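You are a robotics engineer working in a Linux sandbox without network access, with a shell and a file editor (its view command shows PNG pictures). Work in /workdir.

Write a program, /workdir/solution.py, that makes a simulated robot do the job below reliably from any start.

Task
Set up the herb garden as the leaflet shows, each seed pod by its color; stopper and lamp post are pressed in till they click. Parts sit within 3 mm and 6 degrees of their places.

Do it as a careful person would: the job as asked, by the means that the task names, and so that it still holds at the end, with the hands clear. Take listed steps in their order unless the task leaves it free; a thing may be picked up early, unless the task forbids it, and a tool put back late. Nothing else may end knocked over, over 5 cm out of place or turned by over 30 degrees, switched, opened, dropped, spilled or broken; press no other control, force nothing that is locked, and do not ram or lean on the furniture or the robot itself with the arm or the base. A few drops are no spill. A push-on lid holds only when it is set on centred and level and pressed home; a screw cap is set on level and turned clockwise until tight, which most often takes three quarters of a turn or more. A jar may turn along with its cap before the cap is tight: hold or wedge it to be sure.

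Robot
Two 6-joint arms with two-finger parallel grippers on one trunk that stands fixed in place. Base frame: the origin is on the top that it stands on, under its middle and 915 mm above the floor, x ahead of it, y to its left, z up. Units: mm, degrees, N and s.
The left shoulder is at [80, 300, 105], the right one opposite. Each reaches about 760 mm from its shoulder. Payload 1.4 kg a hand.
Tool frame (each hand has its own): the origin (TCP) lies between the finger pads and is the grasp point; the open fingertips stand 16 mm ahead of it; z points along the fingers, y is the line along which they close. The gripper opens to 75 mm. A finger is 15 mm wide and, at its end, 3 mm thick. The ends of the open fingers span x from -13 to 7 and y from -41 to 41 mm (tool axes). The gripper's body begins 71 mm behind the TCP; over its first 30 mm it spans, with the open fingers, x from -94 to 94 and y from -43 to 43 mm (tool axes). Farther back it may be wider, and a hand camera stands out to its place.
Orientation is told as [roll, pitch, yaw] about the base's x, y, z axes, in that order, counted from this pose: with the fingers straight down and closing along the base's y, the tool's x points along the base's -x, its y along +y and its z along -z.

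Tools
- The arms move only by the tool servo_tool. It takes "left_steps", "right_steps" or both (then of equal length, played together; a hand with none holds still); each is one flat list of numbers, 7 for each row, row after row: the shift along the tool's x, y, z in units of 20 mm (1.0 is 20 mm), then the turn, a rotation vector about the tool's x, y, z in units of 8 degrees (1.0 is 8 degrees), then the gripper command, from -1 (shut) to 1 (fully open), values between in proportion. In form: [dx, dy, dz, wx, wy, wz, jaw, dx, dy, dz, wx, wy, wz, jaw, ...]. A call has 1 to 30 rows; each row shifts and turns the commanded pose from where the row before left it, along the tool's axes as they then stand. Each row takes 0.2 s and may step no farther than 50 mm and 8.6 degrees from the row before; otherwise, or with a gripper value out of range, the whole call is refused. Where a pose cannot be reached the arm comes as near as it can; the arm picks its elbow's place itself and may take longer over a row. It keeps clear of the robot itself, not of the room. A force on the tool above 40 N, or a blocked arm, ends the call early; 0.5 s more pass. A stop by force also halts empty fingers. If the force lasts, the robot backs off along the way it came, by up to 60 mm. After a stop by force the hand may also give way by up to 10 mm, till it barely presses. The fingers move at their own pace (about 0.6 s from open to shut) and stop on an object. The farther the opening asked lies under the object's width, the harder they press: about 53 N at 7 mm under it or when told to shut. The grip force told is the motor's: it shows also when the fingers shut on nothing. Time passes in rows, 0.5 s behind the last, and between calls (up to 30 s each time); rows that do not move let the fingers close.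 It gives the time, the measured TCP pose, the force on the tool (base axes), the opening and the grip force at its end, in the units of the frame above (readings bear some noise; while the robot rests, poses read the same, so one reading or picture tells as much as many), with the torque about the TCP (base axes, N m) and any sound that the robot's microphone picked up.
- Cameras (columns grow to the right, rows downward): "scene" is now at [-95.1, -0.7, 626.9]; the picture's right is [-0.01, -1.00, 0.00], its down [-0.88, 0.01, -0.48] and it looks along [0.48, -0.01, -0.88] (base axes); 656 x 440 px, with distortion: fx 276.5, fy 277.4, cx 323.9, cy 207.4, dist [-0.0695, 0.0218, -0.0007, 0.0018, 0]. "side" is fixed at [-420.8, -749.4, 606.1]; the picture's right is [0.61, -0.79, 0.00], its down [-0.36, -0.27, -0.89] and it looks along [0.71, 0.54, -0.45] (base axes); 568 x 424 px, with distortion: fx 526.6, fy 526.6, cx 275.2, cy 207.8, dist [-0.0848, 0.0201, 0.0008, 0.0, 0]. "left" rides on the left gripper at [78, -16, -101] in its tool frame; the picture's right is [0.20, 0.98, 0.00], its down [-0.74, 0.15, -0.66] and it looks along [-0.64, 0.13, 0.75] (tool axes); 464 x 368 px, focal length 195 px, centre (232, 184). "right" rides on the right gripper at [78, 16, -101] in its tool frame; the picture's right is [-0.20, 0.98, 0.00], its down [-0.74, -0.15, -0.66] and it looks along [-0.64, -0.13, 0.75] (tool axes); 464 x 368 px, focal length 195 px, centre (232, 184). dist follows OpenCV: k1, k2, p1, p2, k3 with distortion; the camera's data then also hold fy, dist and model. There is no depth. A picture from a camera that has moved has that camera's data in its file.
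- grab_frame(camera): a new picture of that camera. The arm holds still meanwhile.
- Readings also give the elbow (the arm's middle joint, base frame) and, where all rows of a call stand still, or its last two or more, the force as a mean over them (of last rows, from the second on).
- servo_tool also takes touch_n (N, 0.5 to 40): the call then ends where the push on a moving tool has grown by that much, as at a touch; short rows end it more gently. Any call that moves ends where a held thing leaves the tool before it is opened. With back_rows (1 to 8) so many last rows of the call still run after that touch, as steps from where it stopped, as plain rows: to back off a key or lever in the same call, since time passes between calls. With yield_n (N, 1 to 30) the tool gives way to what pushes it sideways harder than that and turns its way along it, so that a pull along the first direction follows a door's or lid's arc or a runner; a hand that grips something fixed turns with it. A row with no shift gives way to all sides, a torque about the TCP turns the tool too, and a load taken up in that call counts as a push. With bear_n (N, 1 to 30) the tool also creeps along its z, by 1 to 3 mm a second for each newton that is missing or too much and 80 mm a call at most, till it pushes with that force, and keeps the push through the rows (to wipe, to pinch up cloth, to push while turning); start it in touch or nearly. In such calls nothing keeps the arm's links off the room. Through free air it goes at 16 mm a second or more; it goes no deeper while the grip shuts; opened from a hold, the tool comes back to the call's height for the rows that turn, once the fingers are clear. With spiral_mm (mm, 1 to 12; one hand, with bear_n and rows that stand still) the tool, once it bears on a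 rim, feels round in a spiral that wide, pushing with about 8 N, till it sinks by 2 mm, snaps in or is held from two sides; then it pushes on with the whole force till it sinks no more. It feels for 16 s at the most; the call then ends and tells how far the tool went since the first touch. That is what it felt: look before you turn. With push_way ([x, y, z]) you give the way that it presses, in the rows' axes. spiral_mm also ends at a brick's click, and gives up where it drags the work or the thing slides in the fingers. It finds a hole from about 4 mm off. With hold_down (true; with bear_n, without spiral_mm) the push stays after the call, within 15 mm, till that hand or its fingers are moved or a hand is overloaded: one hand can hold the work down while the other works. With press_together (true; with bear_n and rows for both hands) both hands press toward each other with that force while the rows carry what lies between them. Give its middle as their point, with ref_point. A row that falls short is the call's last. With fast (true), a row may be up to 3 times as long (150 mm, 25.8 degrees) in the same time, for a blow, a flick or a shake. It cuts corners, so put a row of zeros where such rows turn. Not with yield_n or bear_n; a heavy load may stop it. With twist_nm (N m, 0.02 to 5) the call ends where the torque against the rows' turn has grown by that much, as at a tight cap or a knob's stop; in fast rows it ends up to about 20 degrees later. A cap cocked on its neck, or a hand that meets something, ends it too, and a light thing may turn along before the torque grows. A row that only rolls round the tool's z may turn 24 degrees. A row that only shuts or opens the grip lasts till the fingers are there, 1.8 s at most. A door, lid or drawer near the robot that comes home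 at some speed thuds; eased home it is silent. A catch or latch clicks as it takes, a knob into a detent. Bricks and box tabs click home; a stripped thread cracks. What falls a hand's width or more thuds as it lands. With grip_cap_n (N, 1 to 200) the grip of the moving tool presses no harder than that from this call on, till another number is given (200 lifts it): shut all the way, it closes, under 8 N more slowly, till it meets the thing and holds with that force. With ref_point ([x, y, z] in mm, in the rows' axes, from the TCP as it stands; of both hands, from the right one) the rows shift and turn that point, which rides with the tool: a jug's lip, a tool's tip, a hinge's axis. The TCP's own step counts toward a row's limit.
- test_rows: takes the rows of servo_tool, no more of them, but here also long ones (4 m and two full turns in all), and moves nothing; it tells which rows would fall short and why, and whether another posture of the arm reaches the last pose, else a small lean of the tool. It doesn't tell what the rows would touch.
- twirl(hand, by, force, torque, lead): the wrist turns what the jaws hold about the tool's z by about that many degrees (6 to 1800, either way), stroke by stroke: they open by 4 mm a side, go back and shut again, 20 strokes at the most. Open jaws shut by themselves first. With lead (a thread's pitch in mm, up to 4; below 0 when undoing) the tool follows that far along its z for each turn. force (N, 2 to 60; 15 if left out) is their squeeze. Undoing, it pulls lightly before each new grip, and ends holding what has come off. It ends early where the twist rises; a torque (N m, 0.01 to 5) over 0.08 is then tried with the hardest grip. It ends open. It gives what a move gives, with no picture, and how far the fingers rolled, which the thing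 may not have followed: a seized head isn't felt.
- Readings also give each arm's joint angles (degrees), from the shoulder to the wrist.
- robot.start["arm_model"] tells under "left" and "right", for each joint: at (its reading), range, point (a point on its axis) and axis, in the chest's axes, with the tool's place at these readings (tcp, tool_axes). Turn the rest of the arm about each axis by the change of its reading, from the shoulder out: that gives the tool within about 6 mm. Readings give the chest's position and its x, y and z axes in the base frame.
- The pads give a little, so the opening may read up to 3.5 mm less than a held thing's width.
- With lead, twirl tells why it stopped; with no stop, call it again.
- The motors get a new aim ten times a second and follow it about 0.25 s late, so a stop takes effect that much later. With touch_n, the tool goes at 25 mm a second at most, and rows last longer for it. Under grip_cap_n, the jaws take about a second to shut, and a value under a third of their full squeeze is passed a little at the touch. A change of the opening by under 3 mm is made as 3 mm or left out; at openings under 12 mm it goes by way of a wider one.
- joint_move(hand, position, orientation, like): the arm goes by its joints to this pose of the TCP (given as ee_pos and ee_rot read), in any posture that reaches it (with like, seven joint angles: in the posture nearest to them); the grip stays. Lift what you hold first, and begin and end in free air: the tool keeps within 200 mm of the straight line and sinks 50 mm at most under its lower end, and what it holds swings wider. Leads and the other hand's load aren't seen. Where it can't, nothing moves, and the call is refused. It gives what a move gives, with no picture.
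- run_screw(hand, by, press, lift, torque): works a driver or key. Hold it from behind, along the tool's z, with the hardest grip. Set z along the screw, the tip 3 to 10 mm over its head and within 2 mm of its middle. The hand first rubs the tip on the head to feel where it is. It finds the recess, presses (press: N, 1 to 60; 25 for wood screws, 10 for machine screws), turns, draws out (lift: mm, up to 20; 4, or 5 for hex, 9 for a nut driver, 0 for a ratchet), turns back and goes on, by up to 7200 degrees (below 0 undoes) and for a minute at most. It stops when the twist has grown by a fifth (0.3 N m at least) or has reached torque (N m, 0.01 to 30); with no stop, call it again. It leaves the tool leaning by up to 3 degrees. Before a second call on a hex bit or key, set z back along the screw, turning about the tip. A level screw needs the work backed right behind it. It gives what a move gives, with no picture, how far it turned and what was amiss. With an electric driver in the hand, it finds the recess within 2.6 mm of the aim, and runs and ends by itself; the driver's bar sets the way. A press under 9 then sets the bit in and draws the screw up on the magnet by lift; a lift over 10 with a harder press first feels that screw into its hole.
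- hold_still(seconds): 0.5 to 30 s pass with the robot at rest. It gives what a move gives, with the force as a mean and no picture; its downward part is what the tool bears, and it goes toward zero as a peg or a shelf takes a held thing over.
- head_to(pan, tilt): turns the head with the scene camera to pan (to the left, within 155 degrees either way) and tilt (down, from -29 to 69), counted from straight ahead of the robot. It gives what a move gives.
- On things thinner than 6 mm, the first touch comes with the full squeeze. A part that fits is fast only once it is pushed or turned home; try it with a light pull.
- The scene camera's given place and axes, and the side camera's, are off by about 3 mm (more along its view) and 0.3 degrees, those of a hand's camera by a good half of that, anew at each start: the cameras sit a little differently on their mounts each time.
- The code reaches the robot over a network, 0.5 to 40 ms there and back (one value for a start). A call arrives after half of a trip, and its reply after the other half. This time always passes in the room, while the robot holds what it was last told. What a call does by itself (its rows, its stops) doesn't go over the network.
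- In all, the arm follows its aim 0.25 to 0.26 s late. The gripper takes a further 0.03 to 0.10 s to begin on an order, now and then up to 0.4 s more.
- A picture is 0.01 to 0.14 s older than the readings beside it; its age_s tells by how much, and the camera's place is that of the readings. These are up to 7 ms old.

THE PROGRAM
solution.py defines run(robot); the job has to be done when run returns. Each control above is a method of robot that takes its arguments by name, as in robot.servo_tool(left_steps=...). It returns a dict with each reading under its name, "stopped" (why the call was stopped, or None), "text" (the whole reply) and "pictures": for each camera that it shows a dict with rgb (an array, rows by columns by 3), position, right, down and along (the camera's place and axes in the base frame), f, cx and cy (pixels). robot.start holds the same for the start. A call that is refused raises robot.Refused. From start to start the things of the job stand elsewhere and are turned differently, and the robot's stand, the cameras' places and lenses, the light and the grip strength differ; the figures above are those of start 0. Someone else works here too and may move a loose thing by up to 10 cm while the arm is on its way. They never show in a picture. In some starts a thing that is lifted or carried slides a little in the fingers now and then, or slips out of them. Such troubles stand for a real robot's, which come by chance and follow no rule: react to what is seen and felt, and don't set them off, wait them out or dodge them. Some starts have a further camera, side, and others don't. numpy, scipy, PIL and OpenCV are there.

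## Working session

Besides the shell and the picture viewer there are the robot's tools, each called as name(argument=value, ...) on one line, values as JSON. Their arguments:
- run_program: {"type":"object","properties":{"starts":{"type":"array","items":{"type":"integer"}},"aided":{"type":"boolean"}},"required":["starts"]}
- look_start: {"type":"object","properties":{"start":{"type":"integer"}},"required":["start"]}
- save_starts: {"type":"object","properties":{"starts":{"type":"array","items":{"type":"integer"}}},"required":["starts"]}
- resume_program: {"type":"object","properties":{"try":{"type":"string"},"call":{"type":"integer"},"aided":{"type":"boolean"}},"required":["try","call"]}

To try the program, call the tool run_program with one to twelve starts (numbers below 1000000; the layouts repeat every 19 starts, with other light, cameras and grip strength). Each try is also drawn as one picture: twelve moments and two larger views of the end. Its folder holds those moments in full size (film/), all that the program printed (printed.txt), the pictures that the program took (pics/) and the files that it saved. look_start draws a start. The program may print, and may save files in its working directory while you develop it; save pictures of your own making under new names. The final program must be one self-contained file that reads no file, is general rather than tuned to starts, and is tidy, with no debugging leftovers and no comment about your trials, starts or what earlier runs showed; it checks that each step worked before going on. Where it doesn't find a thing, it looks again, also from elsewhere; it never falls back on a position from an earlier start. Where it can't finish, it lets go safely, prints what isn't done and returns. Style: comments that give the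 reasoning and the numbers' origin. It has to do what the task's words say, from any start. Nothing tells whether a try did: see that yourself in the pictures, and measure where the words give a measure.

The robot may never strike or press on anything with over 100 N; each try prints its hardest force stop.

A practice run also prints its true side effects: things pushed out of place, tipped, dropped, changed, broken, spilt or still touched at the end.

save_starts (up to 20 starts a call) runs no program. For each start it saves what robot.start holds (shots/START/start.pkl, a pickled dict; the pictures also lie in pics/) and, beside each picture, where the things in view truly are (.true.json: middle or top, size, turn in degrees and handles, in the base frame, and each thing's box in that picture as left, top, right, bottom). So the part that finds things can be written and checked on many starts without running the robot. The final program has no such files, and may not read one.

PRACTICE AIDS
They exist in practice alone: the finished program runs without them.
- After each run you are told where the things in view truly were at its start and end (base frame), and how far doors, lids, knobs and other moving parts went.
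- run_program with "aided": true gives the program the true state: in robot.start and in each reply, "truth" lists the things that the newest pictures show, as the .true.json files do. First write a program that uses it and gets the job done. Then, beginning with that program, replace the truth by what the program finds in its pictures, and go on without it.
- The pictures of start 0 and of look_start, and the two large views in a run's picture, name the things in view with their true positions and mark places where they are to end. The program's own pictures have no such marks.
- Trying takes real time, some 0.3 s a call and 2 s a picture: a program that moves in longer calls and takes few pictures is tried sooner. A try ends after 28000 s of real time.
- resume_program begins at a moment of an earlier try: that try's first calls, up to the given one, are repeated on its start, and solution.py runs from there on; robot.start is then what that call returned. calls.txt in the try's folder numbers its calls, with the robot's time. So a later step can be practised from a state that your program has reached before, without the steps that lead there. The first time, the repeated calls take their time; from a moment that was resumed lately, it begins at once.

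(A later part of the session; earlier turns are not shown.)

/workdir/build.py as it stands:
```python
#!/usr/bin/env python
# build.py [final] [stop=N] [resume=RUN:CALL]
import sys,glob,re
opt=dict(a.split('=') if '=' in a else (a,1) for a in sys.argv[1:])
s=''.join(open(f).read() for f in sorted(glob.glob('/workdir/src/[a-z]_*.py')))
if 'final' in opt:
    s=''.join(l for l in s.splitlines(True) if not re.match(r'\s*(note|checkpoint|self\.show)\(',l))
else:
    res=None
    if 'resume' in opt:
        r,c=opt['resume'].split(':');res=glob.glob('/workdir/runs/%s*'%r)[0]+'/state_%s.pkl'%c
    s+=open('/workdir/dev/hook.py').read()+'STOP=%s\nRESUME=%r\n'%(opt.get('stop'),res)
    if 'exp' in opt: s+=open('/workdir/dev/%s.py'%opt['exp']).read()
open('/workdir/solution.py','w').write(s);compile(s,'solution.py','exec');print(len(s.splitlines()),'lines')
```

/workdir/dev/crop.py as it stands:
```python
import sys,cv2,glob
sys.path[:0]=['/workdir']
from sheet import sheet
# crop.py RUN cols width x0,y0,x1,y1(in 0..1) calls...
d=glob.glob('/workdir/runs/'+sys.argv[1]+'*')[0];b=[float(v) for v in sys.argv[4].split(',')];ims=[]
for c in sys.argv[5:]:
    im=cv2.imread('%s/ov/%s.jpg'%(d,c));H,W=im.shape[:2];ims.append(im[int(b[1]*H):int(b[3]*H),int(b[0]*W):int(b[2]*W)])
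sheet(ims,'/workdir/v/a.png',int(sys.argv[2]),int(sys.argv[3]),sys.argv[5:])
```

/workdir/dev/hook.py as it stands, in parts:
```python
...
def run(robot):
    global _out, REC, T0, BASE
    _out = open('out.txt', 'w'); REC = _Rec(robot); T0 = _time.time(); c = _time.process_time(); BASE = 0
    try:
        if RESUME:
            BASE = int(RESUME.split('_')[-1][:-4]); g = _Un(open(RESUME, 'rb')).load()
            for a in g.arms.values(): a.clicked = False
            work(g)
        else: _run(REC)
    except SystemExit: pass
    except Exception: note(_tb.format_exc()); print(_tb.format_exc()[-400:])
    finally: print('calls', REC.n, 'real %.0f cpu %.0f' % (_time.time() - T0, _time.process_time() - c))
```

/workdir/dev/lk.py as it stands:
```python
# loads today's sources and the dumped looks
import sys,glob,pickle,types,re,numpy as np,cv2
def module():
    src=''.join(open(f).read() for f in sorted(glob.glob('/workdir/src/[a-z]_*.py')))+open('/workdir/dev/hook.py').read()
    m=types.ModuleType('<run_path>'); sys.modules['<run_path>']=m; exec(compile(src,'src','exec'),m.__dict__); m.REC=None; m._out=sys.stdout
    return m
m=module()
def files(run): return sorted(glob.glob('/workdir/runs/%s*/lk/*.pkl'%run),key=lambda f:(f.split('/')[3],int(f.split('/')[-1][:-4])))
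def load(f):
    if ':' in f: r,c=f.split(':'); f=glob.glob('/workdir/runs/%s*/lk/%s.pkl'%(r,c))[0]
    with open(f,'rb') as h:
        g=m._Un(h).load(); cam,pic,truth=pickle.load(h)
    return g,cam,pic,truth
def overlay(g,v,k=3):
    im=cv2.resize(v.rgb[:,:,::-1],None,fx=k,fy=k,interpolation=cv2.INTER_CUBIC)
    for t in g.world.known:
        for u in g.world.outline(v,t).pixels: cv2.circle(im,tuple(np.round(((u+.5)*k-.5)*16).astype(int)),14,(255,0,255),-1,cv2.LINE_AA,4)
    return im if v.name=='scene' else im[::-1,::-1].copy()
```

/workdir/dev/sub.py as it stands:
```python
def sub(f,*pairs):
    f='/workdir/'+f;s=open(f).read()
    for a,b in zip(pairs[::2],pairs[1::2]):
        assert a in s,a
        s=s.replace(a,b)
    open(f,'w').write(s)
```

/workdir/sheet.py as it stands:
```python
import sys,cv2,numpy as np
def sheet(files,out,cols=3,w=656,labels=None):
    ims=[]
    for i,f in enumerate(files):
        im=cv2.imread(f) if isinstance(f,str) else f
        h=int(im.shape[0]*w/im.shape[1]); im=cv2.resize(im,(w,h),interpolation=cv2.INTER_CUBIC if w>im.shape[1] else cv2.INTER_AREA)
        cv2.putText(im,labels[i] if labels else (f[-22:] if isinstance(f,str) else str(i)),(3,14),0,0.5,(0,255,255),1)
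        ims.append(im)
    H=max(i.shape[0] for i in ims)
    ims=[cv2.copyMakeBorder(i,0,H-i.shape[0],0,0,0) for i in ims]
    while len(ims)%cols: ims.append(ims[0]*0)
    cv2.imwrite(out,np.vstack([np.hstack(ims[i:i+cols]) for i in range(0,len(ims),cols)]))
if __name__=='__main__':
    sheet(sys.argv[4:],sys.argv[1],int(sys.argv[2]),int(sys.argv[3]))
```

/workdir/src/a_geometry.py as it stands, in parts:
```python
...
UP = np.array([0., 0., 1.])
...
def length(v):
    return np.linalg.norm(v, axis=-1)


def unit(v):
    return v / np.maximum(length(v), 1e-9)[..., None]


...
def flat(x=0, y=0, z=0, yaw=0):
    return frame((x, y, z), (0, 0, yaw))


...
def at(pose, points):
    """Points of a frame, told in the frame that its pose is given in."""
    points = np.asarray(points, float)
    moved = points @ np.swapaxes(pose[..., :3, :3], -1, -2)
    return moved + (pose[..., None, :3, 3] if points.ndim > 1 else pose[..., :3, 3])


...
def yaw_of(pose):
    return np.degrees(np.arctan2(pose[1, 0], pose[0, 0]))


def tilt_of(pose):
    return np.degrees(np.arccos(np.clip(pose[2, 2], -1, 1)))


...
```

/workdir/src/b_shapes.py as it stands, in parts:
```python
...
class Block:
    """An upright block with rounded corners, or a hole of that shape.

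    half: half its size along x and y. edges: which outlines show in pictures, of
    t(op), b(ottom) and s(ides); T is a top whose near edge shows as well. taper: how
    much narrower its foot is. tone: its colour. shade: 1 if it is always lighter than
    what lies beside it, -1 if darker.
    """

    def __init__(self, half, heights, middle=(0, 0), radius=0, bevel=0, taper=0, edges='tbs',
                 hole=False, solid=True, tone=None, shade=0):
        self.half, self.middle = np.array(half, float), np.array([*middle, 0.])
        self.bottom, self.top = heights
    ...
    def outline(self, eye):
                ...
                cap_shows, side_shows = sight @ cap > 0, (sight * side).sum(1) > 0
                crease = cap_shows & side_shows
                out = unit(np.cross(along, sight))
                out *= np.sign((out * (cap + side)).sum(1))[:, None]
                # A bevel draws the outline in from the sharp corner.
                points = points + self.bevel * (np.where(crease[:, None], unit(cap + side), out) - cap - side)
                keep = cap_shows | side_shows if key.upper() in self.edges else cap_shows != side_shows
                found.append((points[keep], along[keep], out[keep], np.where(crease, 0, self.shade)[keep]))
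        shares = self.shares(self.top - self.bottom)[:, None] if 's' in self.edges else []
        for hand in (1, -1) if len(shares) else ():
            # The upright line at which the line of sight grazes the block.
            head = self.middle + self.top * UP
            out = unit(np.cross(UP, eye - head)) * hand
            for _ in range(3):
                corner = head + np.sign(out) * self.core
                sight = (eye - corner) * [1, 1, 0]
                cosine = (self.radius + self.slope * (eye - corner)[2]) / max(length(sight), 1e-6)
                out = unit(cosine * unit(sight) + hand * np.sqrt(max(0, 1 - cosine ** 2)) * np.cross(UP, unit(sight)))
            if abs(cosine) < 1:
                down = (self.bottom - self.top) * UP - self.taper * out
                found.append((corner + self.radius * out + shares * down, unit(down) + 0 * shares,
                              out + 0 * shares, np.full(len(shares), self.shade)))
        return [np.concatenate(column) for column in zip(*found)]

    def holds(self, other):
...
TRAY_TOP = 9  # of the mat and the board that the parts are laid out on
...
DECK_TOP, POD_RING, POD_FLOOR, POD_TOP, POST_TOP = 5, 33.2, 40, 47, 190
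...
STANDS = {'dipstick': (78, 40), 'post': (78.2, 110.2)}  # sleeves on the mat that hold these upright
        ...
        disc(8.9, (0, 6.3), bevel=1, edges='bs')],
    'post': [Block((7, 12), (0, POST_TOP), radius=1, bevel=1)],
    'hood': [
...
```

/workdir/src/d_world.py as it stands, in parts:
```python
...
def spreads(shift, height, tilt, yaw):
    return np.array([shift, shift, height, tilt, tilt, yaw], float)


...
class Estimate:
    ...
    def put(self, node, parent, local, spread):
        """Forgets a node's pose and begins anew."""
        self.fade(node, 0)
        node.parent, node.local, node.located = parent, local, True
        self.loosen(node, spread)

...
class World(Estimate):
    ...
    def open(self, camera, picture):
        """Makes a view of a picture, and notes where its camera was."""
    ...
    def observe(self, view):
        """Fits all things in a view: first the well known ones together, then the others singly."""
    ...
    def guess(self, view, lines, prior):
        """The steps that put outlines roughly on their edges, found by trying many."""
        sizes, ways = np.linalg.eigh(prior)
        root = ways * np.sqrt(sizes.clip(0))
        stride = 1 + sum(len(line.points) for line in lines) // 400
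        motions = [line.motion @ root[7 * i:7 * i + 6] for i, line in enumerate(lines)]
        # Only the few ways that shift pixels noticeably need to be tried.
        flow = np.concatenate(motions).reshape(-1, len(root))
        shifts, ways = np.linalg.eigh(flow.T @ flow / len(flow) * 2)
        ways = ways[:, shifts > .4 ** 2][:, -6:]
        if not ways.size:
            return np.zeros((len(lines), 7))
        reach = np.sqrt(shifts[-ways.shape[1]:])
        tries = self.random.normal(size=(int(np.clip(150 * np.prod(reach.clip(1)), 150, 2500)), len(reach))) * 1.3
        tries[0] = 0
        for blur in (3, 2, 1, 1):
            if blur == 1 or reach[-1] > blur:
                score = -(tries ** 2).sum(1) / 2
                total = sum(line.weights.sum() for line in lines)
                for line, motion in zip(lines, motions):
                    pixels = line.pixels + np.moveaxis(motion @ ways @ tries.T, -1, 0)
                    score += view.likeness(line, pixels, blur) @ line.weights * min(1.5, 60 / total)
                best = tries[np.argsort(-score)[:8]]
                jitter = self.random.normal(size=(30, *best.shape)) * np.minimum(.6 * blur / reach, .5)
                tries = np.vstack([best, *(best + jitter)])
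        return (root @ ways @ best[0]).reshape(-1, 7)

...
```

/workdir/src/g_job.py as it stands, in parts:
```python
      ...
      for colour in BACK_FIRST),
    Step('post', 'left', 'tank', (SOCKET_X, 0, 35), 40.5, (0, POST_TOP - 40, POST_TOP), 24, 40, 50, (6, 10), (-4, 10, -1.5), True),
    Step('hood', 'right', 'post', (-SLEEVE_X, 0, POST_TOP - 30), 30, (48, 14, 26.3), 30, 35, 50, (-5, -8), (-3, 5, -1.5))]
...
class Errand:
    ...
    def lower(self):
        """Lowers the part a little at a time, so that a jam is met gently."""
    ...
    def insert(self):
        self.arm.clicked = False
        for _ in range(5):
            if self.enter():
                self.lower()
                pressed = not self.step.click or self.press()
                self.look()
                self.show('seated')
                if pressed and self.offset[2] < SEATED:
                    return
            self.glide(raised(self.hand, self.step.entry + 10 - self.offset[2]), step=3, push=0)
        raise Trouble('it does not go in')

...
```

```bash
cd /workdir && grep -v "glide\|^ *\(File\|work\|~\)" runs/023*/out.txt | sed 's/dome [-0-9.]* *//g; s/  */ /g' | grep -v "look.*left\|look.*scene" | cut -c1-140 | head -44; python dev/crop.py 023 2 760 0,0,1,1 461 469
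```

```text
## call 441 t 0
== post tank
 travel right [ 290. -299.9 300. ] room 18 at 150 [-5.3 -0.5 -3.8 -0.2 -1.2 -0.2]
 plan cost 3.9 lean 54 turn 0 spin 0
 travel left [379.1 469.7 253.4] room 18 at 0 [ 3.2 0.2 2.4 -0. 0.5 -0.2]
 width 22.3
 in hand [ 0.9 -0.9 -0.7 -0.1 0.2 -1.7] [2.3 1.4 1.4 0.2 0.4 1.7]
 watch cost 17.7 room 39 range 306
 travel right [ 363.5 -107.1 180.1] room 18 at 0 [ 1.4 -1.5 2.7 -0.2 0.5 0.2]
 travel left [421.3 49.8 258.5] room 18 at 0 [-3.9 -2.3 -1.5 0.2 -0.3 -0.2]
 look 458 right post 0.29 | all 0.51
 hover [ 0.8 -0.2 70.4 5.6 9.7 -0.8] sd [2. 0.6 1.6 0.4 0.6 1.5] [-3.1 4.4 -4.9]
 look 462 right post 0.40 | all 0.51
 seen [ 0.3 2.7 40. 6.3 11.5 -1.6] sd [0.7 1.1 0.6 0.4 0.3 1.3] [ 4.4 -3.8 3.3]
 touch [-4.7 4.1 36.9 6.2 10.3 -0.2] sd [1. 1.2 0.8 0.4 0.3 1.3] [ 4.8 -4.5 3.6]
 slid [ 9.5 -10.7 41.1 5.7 9.9 -0.1] sd [1.2 1.4 1. 0.5 0.3 1.3] [-4.5 5.8 -5.8]
 righted [ 7.2 -9.5 36.6 -0.7 -0.3 0. ] sd [1.8 1.9 1.5 0.5 0.4 1.3] [ 3.2 -3.4 3.7]
 look 470 right post 0.32 | all 0.49
 BLOCKED [ 2. -1.5 38. -0.4 -0.2 -0.1] sd [0.9 1.6 0.8 0.5 0.3 1.1] [ 3.5 -4.1 2.8]
 look 475 right post 0.33 | all 0.52
 seen [-7.7 -0.9 51.4 5.2 10.1 0. ] sd [0.5 0.5 0.5 0.2 0.2 1. ] [-4.5 4.7 -6.1]
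 touch [-6.9 4. 38.5 5.9 10.1 -0.3] sd [0.8 0.9 0.7 0.3 0.3 1. ] [ 3.7 -5. 4.9]
 slid [ 9. -10.5 39.7 5.7 9.9 -0.1] sd [1.1 1.1 0.9 0.3 0.3 1. ] [-4.8 5.1 -6.2]
 righted [ 8. -8.9 38.2 -0.8 -0.6 0.7] sd [1.8 1.8 1.4 0.4 0.4 1. ] [ 3.4 -3.6 3.8]
 look 483 right post 0.34 | all 0.49
 BLOCKED [ 4.3 -4.4 39.7 -0.9 -0.5 0.7] sd [0.9 1.5 0.7 0.4 0.2 1. ] [ 3.4 -4. 2.9]
 look 488 right post 0.32 | all 0.51
 seen [-5.5 4.5 45.6 6.1 9.7 -0.4] sd [0.4 0.5 0.5 0.2 0.2 0.9] [-4.5 4.6 -5.8]
 touch [-5.8 6.8 35.9 6.5 10.2 0.1] sd [0.8 0.8 0.7 0.2 0.2 0.9] [ 1.1 -1.9 4.7]
 slid [ 9.1 -10.9 40.1 5.8 10. -0.1] sd [1.1 1.1 1. 0.3 0.3 0.9] [-3.1 2.2 -3.1]
 righted [ 6.4 -7.5 37.2 -0.5 0.1 0.2] sd [1.7 1.7 1.4 0.4 0.4 0.9] [ 3.4 -3.4 3.7]
 look 496 right post 0.32 | all 0.50
 IN [-0.1 -0.7 37.2 -0.1 0.2 -0.7] sd [0.8 1.5 0.7 0.4 0.2 0.9] [ 3.2 -3.8 3.4]
 down [ 2.4 -1.7 37.1 -0.9 -0.9 0.1] sd [0.9 1.6 0.8 0.4 0.2 0.9] [ 2. -3.1 5.1]
 pressed [ 1.8 -1.4 35.7 -0.8 -0.7 -0. ] sd [0.9 1.6 0.8 0.4 0.2 0.9] [0.1 0.3 3. ]
 pressed [-0.2 0.6 34.1 -0.4 -0.4 -0.2] sd [1. 1.6 0.9 0.4 0.3 0.9] [-0.8 1.4 5.7]
 pressed [-1.2 1.6 32.7 -0.1 -0.2 -0.2] sd [1. 1.6 0.9 0.4 0.3 0.9] [ 0.6 0.3 11.6]
 pressed [-3.5 3.9 29.2 0.4 0.3 -0.3] sd [1.1 1.6 1. 0.4 0.3 0.9] [ 0.6 -1.9 18.1]
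 pressed [-4.4 4.6 24.8 0.9 0.7 -0.4] sd [1.2 1.7 1. 0.4 0.3 0.9] [ 3. -3.4 24.3]
 look 506 right post 0.19 | all 0.47
 seated [20.3 -1.9 36.1 -2.6 -5.3 2. ] sd [1.5 1.9 1.3 0.4 0.3 0.9] [-0.5 0.1 7.8]
 look 511 right post 0.17 | all 0.49
 seen [-5. 4.5 48.2 6. 10.1 0.2] sd [1.7 0.5 1.4 0.2 0.4 0.9] [-4.5 4.6 -6. ]
 touch [-4.5 6.1 42.3 6.1 9.8 -0.3] sd [1.7 0.7 1.4 0.2 0.4 0.9] [ 3.3 -4.9 5.5]
```

View /workdir/v/a.png

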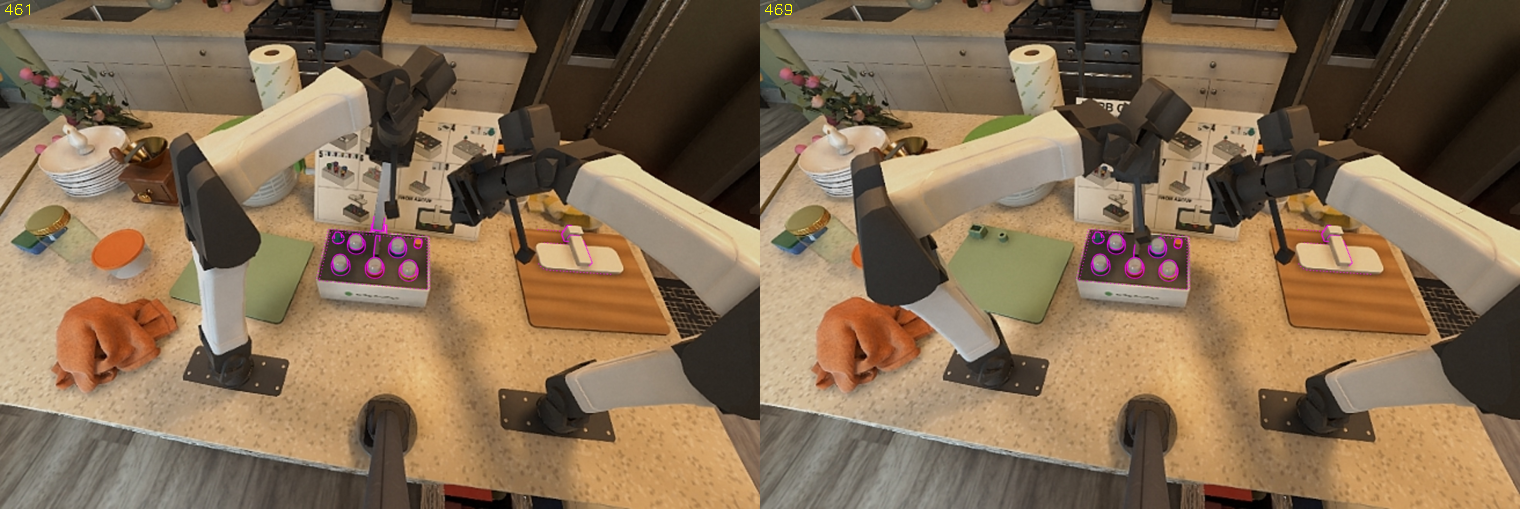

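```bash
cd /workdir/dev && cat > t7.py <<'E'
from lk import *
for f in files(sys.argv[1])[:int(sys.argv[2])]:
    g,cam,pic,truth=load(f)
    if cam!='left':continue
    w=g.world;w.observe(w.open(cam,pic))
    t=[x for x in truth if 'post' in x['name']]
    p=w['post'].pose
    print(f[-8:],cam,t and (t[0]['centre'],t[0]['foot_top_z'],t[0]['tilt'],t[0]['yaw']),m.at(p,(0,0,95)),m.at(p,(0,0,0)),'%.1f %.1f'%(m.tilt_of(p),m.yaw_of(p)),m.at(w['tank'].pose,(82.3,0,75.4)))
E
python t7.py 023 25; cd ..; python dev/crop.py 023 3 520 0.1,0.45,0.5,0.9 462 470 496
```

```text
/444.pkl left ([372.0, 470.0, 104.0], [9.0, 199.0], 0, -96.0) [376.3 471.1  98.5] [376.8 471.8   3.5] 0.5 -4.9 [389.9  61.7  74. ]
/446.pkl left ([372.0, 470.0, 104.0], [9.0, 199.0], 0, -96.0) [376.4 471.   98.5] [377.  471.7   3.5] 0.5 -4.7 [389.9  61.7  74. ]
/451.pkl left ([372.0, 470.0, 104.0], [9.0, 199.0], 0, -96.0) [376.  471.8  98.5] [376.7 472.5   3.5] 0.6 -3.0 [389.9  61.7  74. ]
/453.pkl left ([371.0, 469.0, 142.0], [47.0, 237.0], 0, -95.0) [374.9 470.6 136.4] [375.2 470.9  41.4] 0.3 -2.7 [389.9  61.7  74. ]
/459.pkl left ([402.0, 53.0, 202.0], [107.0, 298.0], 12, -92.0) [406.9  53.6 197.3] [391.   61.8 104. ] 10.9 1.6 [390.3  61.9  74. ]
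/463.pkl left ([398.0, 55.0, 175.0], [80.0, 270.0], 13, -91.0) [409.5  55.3 166.1] [390.6  64.7  73.5] 12.8 0.9 [390.4  62.   73.9]
/471.pkl left ([379.0, 62.0, 171.0], [76.0, 266.0], 1, -89.0) [392.2  61.9 166.6] [392.8  60.6  71.6] 0.9 1.9 [390.7  62.1  73.9]
/476.pkl left ([389.0, 54.0, 185.0], [89.0, 280.0], 11, -90.0) [399.9  53.6 178.2] [383.2  61.1  85. ] 11.1 2.3 [390.9  62.2  73.9]
/484.pkl left ([381.0, 61.0, 171.0], [76.0, 267.0], 1, -89.0) [394.5  60.1 168.2] [395.6  58.   73.3] 1.4 2.6 [391.1  62.3  73.9]
/489.pkl left ([389.0, 57.0, 181.0], [85.0, 276.0], 11, -90.0) [401.7  57.7 172.3] [385.6  66.6  79.1] 11.2 2.0 [391.3  62.3  73.9]
/497.pkl left ([378.0, 62.0, 171.0], [76.0, 266.0], 0, -89.0) [391.5  62.3 165.7] [391.6  61.6  70.7] 0.4 1.2 [391.6  62.3  73.9]
```

View /workdir/v/a.png

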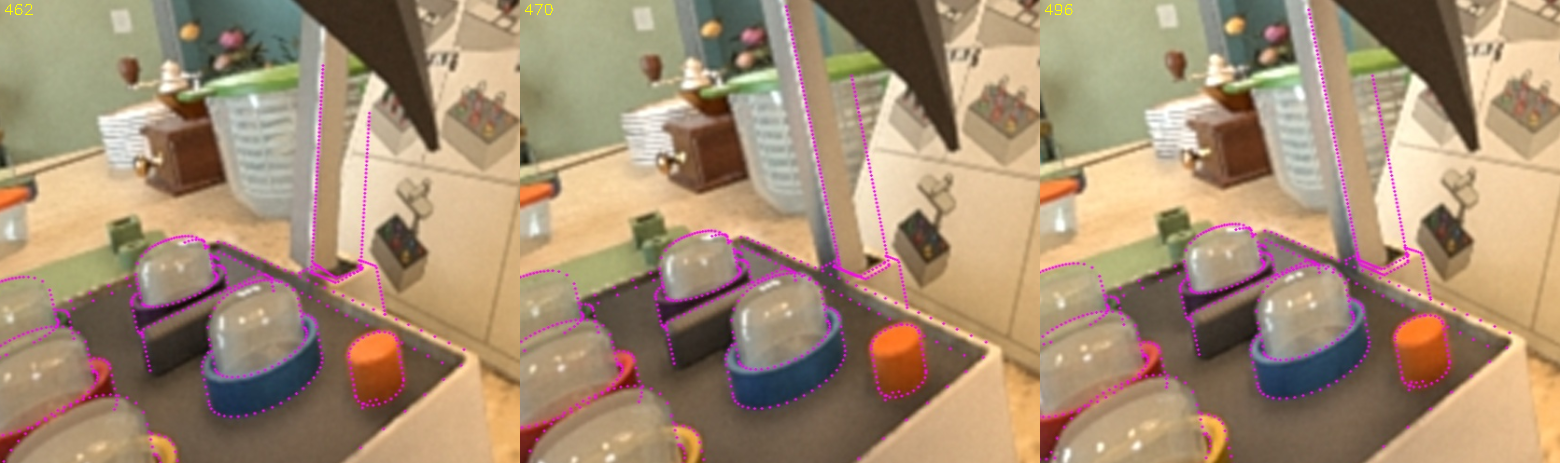

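```bash
cd /workdir/dev && python - <<'E'
from sub import sub
sub('src/b_shapes.py',"Block((7, 12), (0, POST_TOP), radius=1, bevel=1)","Block((7, 12), (0, POST_TOP), radius=1, bevel=1, edges='tbS')")
sub('src/a_geometry.py',"T is a top whose near edge shows as well.","a capital adds the edges inside the silhouette.",
"if 's' in self.edges else []","if 's' in self.edges.lower() else []",
"        return [np.concatenate(column) for column in zip(*found)]\n",
"""        beside = (eye - self.middle) * [1, 1, 0]
        if 'S' in self.edges and (abs(beside[:2]) > self.half + .2 * length(beside)).all():
            corner = self.middle + np.sign(beside) * (self.core + .7 * self.radius) + self.top * UP
            found.append((corner + shares * (self.bottom - self.top) * UP, UP + 0 * shares,
                          unit(np.cross(UP, beside)) + 0 * shares, np.zeros(len(shares))))
        return [np.concatenate(column) for column in zip(*found)]
""")
sub('src/d_world.py',"min(1.5, 60 / total)","min(1, 30 / total)")
sub('src/g_job.py',"(-4, 10, -1.5)","(-5.5, 10, -2)")
sub('dev/hook.py',"            for a in g.arms.values(): a.clicked = False\n","            globals().get('FIX', id)(g)\n")
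open('fix1.py','w').write('''
def FIX(g):
    for a in g.arms.values(): a.clicked = False
    w = g.world; w.put(w['post'], w['mat'], flat(*STANDS['post'], TRAY_TOP), spreads(.5, .3, .5, 1))
''')
E
cd ..; python build.py resume=020:441 exp=fix1
```

```text
Traceback (most recent call last):
  File "<stdin>", line 3, in <module>
  File "/workdir/dev/sub.py", line 4, in sub
    assert a in s,a
           ^^^^^^
AssertionError: T is a top whose near edge shows as well.
Traceback (most recent call last):
  File "/workdir/build.py", line 13, in <module>
    if 'exp' in opt: s+=open('/workdir/dev/%s.py'%opt['exp']).read()
                        ~~~~^^^^^^^^^^^^^^^^^^^^^^^^^^^^^^^^^
FileNotFoundError: [Errno 2] No such file or directory: '/workdir/dev/fix1.py'
```

resume_program(try="020_start0", call=441, aided=true)

```text
start 0: the program ran to its end; ended at 1116 s after 139 calls; force stops 0; side effects: garden post is still touched; picture: runs/024_start0/film.png
truly, at the start (base frame, mm): herb garden tank middle [320.0, 60.0, 38.0], turned -88.0 degrees; water pump middle [352.0, 261.0, 32.0], turned -96.0 degrees; pod deck middle [248.0, 371.0, 21.0], turned -96.0 degrees; basil seed pod middle [262.0, -426.0, 33.0], turned -87.0 degrees; clear dome middle [319.0, -303.0, 23.0], turned -87.0 degrees; chili seed pod middle [268.0, -546.0, 33.0], turned -87.0 degrees; clear dome middle [322.0, -363.0, 23.0], turned -87.0 degrees; dill seed pod middle [256.0, -307.0, 33.0], turned -87.0 degrees; clear dome middle [325.0, -423.0, 23.0], turned -87.0 degrees; thyme seed pod middle [259.0, -366.0, 33.0], turned -87.0 degrees; clear dome middle [328.0, -483.0, 23.0], turned -87.0 degrees; mint seed pod middle [265.0, -486.0, 33.0], turned -87.0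 degrees; clear dome middle [331.0, -543.0, 23.0], turned -87.0 degrees; orange dipstick middle [366.0, 400.0, 42.0], turned -96.0 degrees; grow lamp hood middle [432.0, -418.0, 26.0], turned -87.0 degrees; teal filler stopper middle [359.0, 335.0, 21.0], turned -96.0 degrees
truly, at the end (base frame, mm): herb garden tank middle [321.0, 60.0, 38.0], turned -88.0 degrees; pod deck middle [308.0, 59.0, 78.0], turned -88.0 degrees; basil seed pod middle [275.0, 128.0, 61.0], turned -87.0 degrees; clear dome middle [333.0, 106.0, 90.0], turned -28.0 degrees; chili seed pod middle [278.0, 57.0, 61.0], turned -84.0 degrees; clear dome middle [335.0, 15.0, 90.0], turned -28.0 degrees; dill seed pod middle [281.0, -12.0, 61.0], turned -87.0 degrees; clear dome middle [275.0, 128.0, 90.0], turned 2.0 degrees; thyme seed pod middle [333.0, 105.0, 61.0], turned -89.0 degrees; clear dome middle [277.0, 57.0, 90.0], turned 2.0 degrees; mint seed pod middle [335.0, 15.0, 61.0], turned -89.0 degrees; clear dome middle [280.0, -12.0, 90.0], turned 17.0 degrees; orange dipstick middle [355.0, -28.0, 54.0], turned -148.0 degrees; grow lamp hood middle [432.0, -418.0, 26.0], turned -87.0 degrees; teal filler stopper middle [349.0, 148.0, 76.0], turned -127.0 degrees; lamp post middle [390.0, 65.0, 180.0], turned -88.0 degrees
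aceback (most recent call last):
  File "solution.py", line 1474, in run
    work(g)
    ~~~~^^^
  File "solution.py", line 1401, in work
    Errand(gardener, step).run()
    ~~~~~~~~~~~~~~~~~~~~~~~~~~^^
  File "solution.py", line 1389, in run
    self.insert()
    ~~~~~~~~~~~^^
  File "solution.py", line 1369, in insert
    raise Trouble('it does not go in')
<run_path>.Trouble: it does not go in

calls 139 real 611 cpu 22
```

```bash
cd /workdir/dev && python - <<'E'
from sub import sub
sub('src/b_shapes.py',"if 's' in self.edges else []","if 's' in self.edges.lower() else []") if "if 's' in self.edges else []" in open('../src/b_shapes.py').read() else 0
E
grep -n "T is a top" -A2 -B1 ../src/*.py; grep -n "self.edges else\|self.edges.lower() else\|tbS" ../src/*.py
```

```text
../src/b_shapes.py-8-    half: half its size along x and y. edges: which outlines show in pictures, of
../src/b_shapes.py:9:    t(op), b(ottom) and s(ides); T is a top whose near edge shows as well. taper: how
../src/b_shapes.py-10-    much narrower its foot is. tone: its colour. shade: 1 if it is always lighter than
../src/b_shapes.py-11-    what lies beside it, -1 if darker.
../src/b_shapes.py:59:                keep = cap_shows | side_shows if key.upper() in self.edges else cap_shows != side_shows
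../src/b_shapes.py:61:        shares = self.shares(self.top - self.bottom)[:, None] if 's' in self.edges.lower() else []
../src/b_shapes.py:144:    'post': [Block((7, 12), (0, POST_TOP), radius=1, bevel=1, edges='tbS')],
```

```bash
cd /workdir/dev && python - <<'E' && cd .. && python build.py resume=020:441 exp=fix1 && cd dev && python see.py 1 800 023:458
from sub import sub
sub('src/b_shapes.py',"T is a top whose near edge shows as well. taper: how\n    much","a capital adds those within the silhouette. taper: how\n    much",
"        return [np.concatenate(column) for column in zip(*found)]\n",
"""        beside = (eye - self.middle) * [1, 1, 0]
        if 'S' in self.edges and (abs(beside[:2]) > self.half + .2 * length(beside)).all():
            corner = self.middle + np.sign(beside) * (self.core + .7 * self.radius) + self.top * UP
            found.append((corner + shares * (self.bottom - self.top) * UP, UP + 0 * shares,
                          unit(np.cross(UP, beside)) + 0 * shares, np.zeros(len(shares))))
        return [np.concatenate(column) for column in zip(*found)]
""")
sub('src/d_world.py',"min(1.5, 60 / total)","min(1, 30 / total)")
sub('src/g_job.py',"(-4, 10, -1.5)","(-5.5, 10, -2)","for _ in range(5):\n            if self.enter","for _ in range(3):\n            if self.enter")
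sub('dev/hook.py',"            for a in g.arms.values(): a.clicked = False\n","            globals().get('FIX', id)(g)\n")
open('fix1.py','w').write('''
def FIX(g):
    for a in g.arms.values(): a.clicked = False
    w = g.world; w.put(w['post'], w['mat'], flat(*STANDS['post'], TRAY_TOP), spreads(.5, .3, .5, 1))
''')
E
```

```text
1489 lines
023:458 tank 0.60/73 deck 0.52/72 dipstick 0.74/25 stopper 0.13/5 dome 0.37/18 green 0.23/20 red 0.57/36 yellow 0.67/28 purple 0.49/21 blue 0.71/44 dome 0.53/19 dome 0.38/15 dome 0.34/23 dome 0.49/29 post 0.38/60
```

resume_program(try="020_start0", call=441, aided=true)

```text
start 0: the program ran to its end; ended at 973 s after 57 calls; force stops 0; side effects: garden post is still touched; picture: runs/025_start0/film.png
truly, at the start (base frame, mm): herb garden tank middle [320.0, 60.0, 38.0], turned -88.0 degrees; water pump middle [352.0, 261.0, 32.0], turned -96.0 degrees; pod deck middle [248.0, 371.0, 21.0], turned -96.0 degrees; basil seed pod middle [262.0, -426.0, 33.0], turned -87.0 degrees; clear dome middle [319.0, -303.0, 23.0], turned -87.0 degrees; chili seed pod middle [268.0, -546.0, 33.0], turned -87.0 degrees; clear dome middle [322.0, -363.0, 23.0], turned -87.0 degrees; dill seed pod middle [256.0, -307.0, 33.0], turned -87.0 degrees; clear dome middle [325.0, -423.0, 23.0], turned -87.0 degrees; thyme seed pod middle [259.0, -366.0, 33.0], turned -87.0 degrees; clear dome middle [328.0, -483.0, 23.0], turned -87.0 degrees; mint seed pod middle [265.0, -486.0, 33.0], turned -87.0 degrees; clear dome middle [331.0, -543.0, 23.0], turned -87.0 degrees; orange dipstick middle [366.0, 400.0, 42.0], turned -96.0 degrees; grow lamp hood middle [432.0, -418.0, 26.0], turned -87.0 degrees; teal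 filler stopper middle [359.0, 335.0, 21.0], turned -96.0 degrees
truly, at the end (base frame, mm): herb garden tank middle [321.0, 60.0, 38.0], turned -88.0 degrees; pod deck middle [308.0, 59.0, 78.0], turned -88.0 degrees; basil seed pod middle [275.0, 128.0, 61.0], turned -87.0 degrees; clear dome middle [333.0, 105.0, 90.0], turned -28.0 degrees; chili seed pod middle [278.0, 57.0, 61.0], turned -84.0 degrees; clear dome middle [335.0, 15.0, 90.0], turned -28.0 degrees; dill seed pod middle [280.0, -12.0, 61.0], turned -87.0 degrees; clear dome middle [275.0, 128.0, 90.0], turned 2.0 degrees; thyme seed pod middle [333.0, 105.0, 61.0], turned -89.0 degrees; clear dome middle [277.0, 57.0, 90.0], turned 1.0 degrees; mint seed pod middle [335.0, 15.0, 61.0], turned -89.0 degrees; clear dome middle [280.0, -12.0, 90.0], turned 17.0 degrees; orange dipstick middle [355.0, -28.0, 54.0], turned -148.0 degrees; grow lamp hood middle [432.0, -418.0, 26.0], turned -87.0 degrees; teal filler stopper middle [349.0, 148.0, 76.0], turned -127.0 degrees; lamp post middle [378.0, 63.0, 179.0], turned -90.0 degrees
aceback (most recent call last):
  File "solution.py", line 1479, in run
    work(g)
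    ~~~~^^^
  File "solution.py", line 1406, in work
    Errand(gardener, step).run()
    ~~~~~~~~~~~~~~~~~~~~~~~~~~^^
  File "solution.py", line 1394, in run
    self.insert()
    ~~~~~~~~~~~^^
  File "solution.py", line 1374, in insert
    raise Trouble('it does not go in')
<run_path>.Trouble: it does not go in

calls 57 real 265 cpu 10
```

```bash
cd /workdir && grep -v "glide\|^ *\(File\|work\|~\)" runs/025*/out.txt | sed 's/dome [-0-9.]* *//g; s/  */ /g' | grep -v "look.*left\|look.*scene" | cut -c1-140 | head -70; cd dev; python t7.py 025 19
```

```text
## call 441 t 0
== post tank
 travel right [ 290. -299.9 300. ] room 18 at 150 [-5.3 -0.5 -3.8 -0.2 -1.2 -0.2]
 plan cost 3.8 lean 54 turn 0 spin 0
 travel left [380.7 471.6 254.5] room 18 at 0 [ 3.9 -0.9 0.5 -0. 0.5 -0.2]
 width 22.7
 in hand [ 0.1 1.4 -1.7 0.7 0.7 -3. ] [2.3 1.4 1.4 0.2 0.5 1.6]
 watch cost 17.7 room 40 range 306
 travel right [ 363.4 -107.1 180.2] room 18 at 0 [ 3.7 -1.1 2.5 -0.4 1. 0.3]
 travel left [419.3 51.1 257.6] room 18 at 0 [-1.4 -2.6 0.1 0.2 -0.2 0.1]
 look 458 right post 0.40 | all 0.52
 hover [-6.6 4. 70.3 6.5 10.5 0.4] sd [0.4 0.5 0.4 0.4 0.3 0.8] [-3.6 5.2 -5.5]
 look 462 right post 0.43 | all 0.52
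 seen [-7.9 6.4 43. 6.5 10.3 0.8] sd [0.6 0.9 0.5 0.4 0.3 0.6] [ 3.5 -5.8 4.8]
 touch [-6.9 6. 42.3 6.1 9.8 -0.3] sd [0.7 1. 0.6 0.4 0.3 0.6] [ 2.6 -5.2 5.6]
 slid [ 4.1 -1. 39.3 7.2 10.5 -0.2] sd [1.1 1.2 0.9 0.4 0.3 0.7] [-5.4 5.2 -3.1]
 righted [ 9.7 -2.3 37.5 0.6 -0.4 0.5] sd [1.7 1.8 1.4 0.5 0.4 0.7] [ 2.5 -2.9 4.5]
 look 470 right post 0.32 | all 0.49
 BLOCKED [12. -3.4 39.8 0.2 -0.4 0.7] sd [0.9 1.5 0.8 0.4 0.3 0.6] [ 4.2 -3.2 3. ]
 look 475 right post 0.33 | all 0.51
 seen [-6.3 3.4 46.2 5.9 10.3 0.1] sd [0.9 1.6 0.8 0.4 0.3 0.6] [-4.4 4.5 -5.6]
 touch [-5.1 3.9 42. 5.6 9.7 -0.3] sd [1. 1.7 0.9 0.5 0.3 0.6] [ 3.3 -4.3 5.5]
 slid [ 9.8 -3.5 39.8 7. 9.8 -0.1] sd [1.3 1.8 1.1 0.5 0.3 0.6] [-5.4 5.3 -4.1]
 righted [15.2 -5.2 41.4 -0.1 -1.3 0.6] sd [1.8 2.1 1.5 0.5 0.4 0.7] [ 3.5 -3.3 4.2]
 look 483 right post 0.32 | all 0.49
 BLOCKED [ 2.8 -1.7 42.9 -0.1 0.4 0.8] sd [1. 1.8 0.8 0.5 0.3 0.6] [ 3.6 -2.7 3.8]
 look 488 right post 0.38 | all 0.51
 seen [-5.7 7.7 48.4 7. 10.5 0. ] sd [1.1 1.8 0.8 0.5 0.3 0.6] [-4.4 4. -5.7]
 touch [-6.9 6.7 38.4 6.5 10.4 -0.4] sd [1.2 1.9 0.9 0.5 0.3 0.6] [ 3.6 -4.6 4.5]
 slid [-0.9 2.2 35.4 7.8 11.4 -0.3] sd [1.4 1.9 1.1 0.5 0.3 0.6] [-5.7 5.3 -4.1]
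 righted [ 8.1 -3.8 36.4 -0.1 -0.3 -0.5] sd [1.9 2.2 1.5 0.5 0.4 0.6] [ 2.1 -2.6 5. ]
 look 496 right post 0.10 | all 0.45
 IN [ 6.2 -2. 37.1 -0.5 -0.4 0.1] sd [1.9 2.2 1.5 0.5 0.4 0.6] [ 4.4 -3.7 2. ]
Traceback (most recent call last):
<run_path>.Trouble: it does not go in

/444.pkl left ([372.0, 470.0, 104.0], [9.0, 199.0], 0, -96.0) [377.5 471.3  99.6] [376.  471.5   4.6] 0.9 -4.7 [389.8  61.8  74. ]
/446.pkl left ([372.0, 470.0, 104.0], [9.0, 199.0], 0, -96.0) [377.5 471.2  99.6] [376.1 471.4   4.6] 0.9 -4.8 [389.8  61.7  74. ]
/451.pkl left ([372.0, 471.0, 104.0], [9.0, 199.0], 1, -95.0) [376.7 471.8  99.7] [376.  471.2   4.7] 0.6 -1.9 [389.8  61.8  74. ]
/453.pkl left ([372.0, 470.0, 140.0], [45.0, 236.0], 1, -94.0) [376.2 471.5 135.5] [374.6 470.   40.6] 1.3 -2.5 [389.8  61.8  74. ]
/459.pkl left ([398.0, 55.0, 198.0], [102.0, 293.0], 12, -91.0) [400.7  56.2 196.7] [383.3  65.7 103.8] 12.0 2.9 [390.1  61.7  74. ]
/463.pkl left ([396.0, 57.0, 170.0], [75.0, 266.0], 12, -91.0) [399.6  58.4 169.4] [382.4  67.9  76.5] 11.9 3.3 [390.5  61.7  73.9]
/471.pkl left ([391.0, 60.0, 168.0], [73.0, 263.0], 1, -91.0) [401.9  59.  168.3] [402.8  58.7  73.4] 0.6 2.6 [390.7  61.7  73.9]
/476.pkl left ([390.0, 57.0, 175.0], [80.0, 270.0], 13, -92.0) [401.6  56.4 172.7] [384.5  65.1  79.7] 11.6 2.4 [390.9  61.8  73.9]
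/484.pkl left ([382.0, 61.0, 171.0], [76.0, 267.0], 3, -90.0) [394.4  60.9 171.4] [394.   60.1  76.4] 0.5 2.6 [391.2  61.7  73.9]
```

```bash
cd /workdir && python dev/crop.py 025 3 520 0.15,0.4,0.45,0.8 462 470 483 && cp v/a.png v/b.png && python dev/crop.py 025 3 520 0.3,0.3,0.7,1 463 471 484 && python -c "
import cv2,numpy as np
a=cv2.imread('v/a.png');b=cv2.imread('v/b.png');cv2.imwrite('v/a.png',np.vstack([b,a]))"
```

```text
(no output)
```

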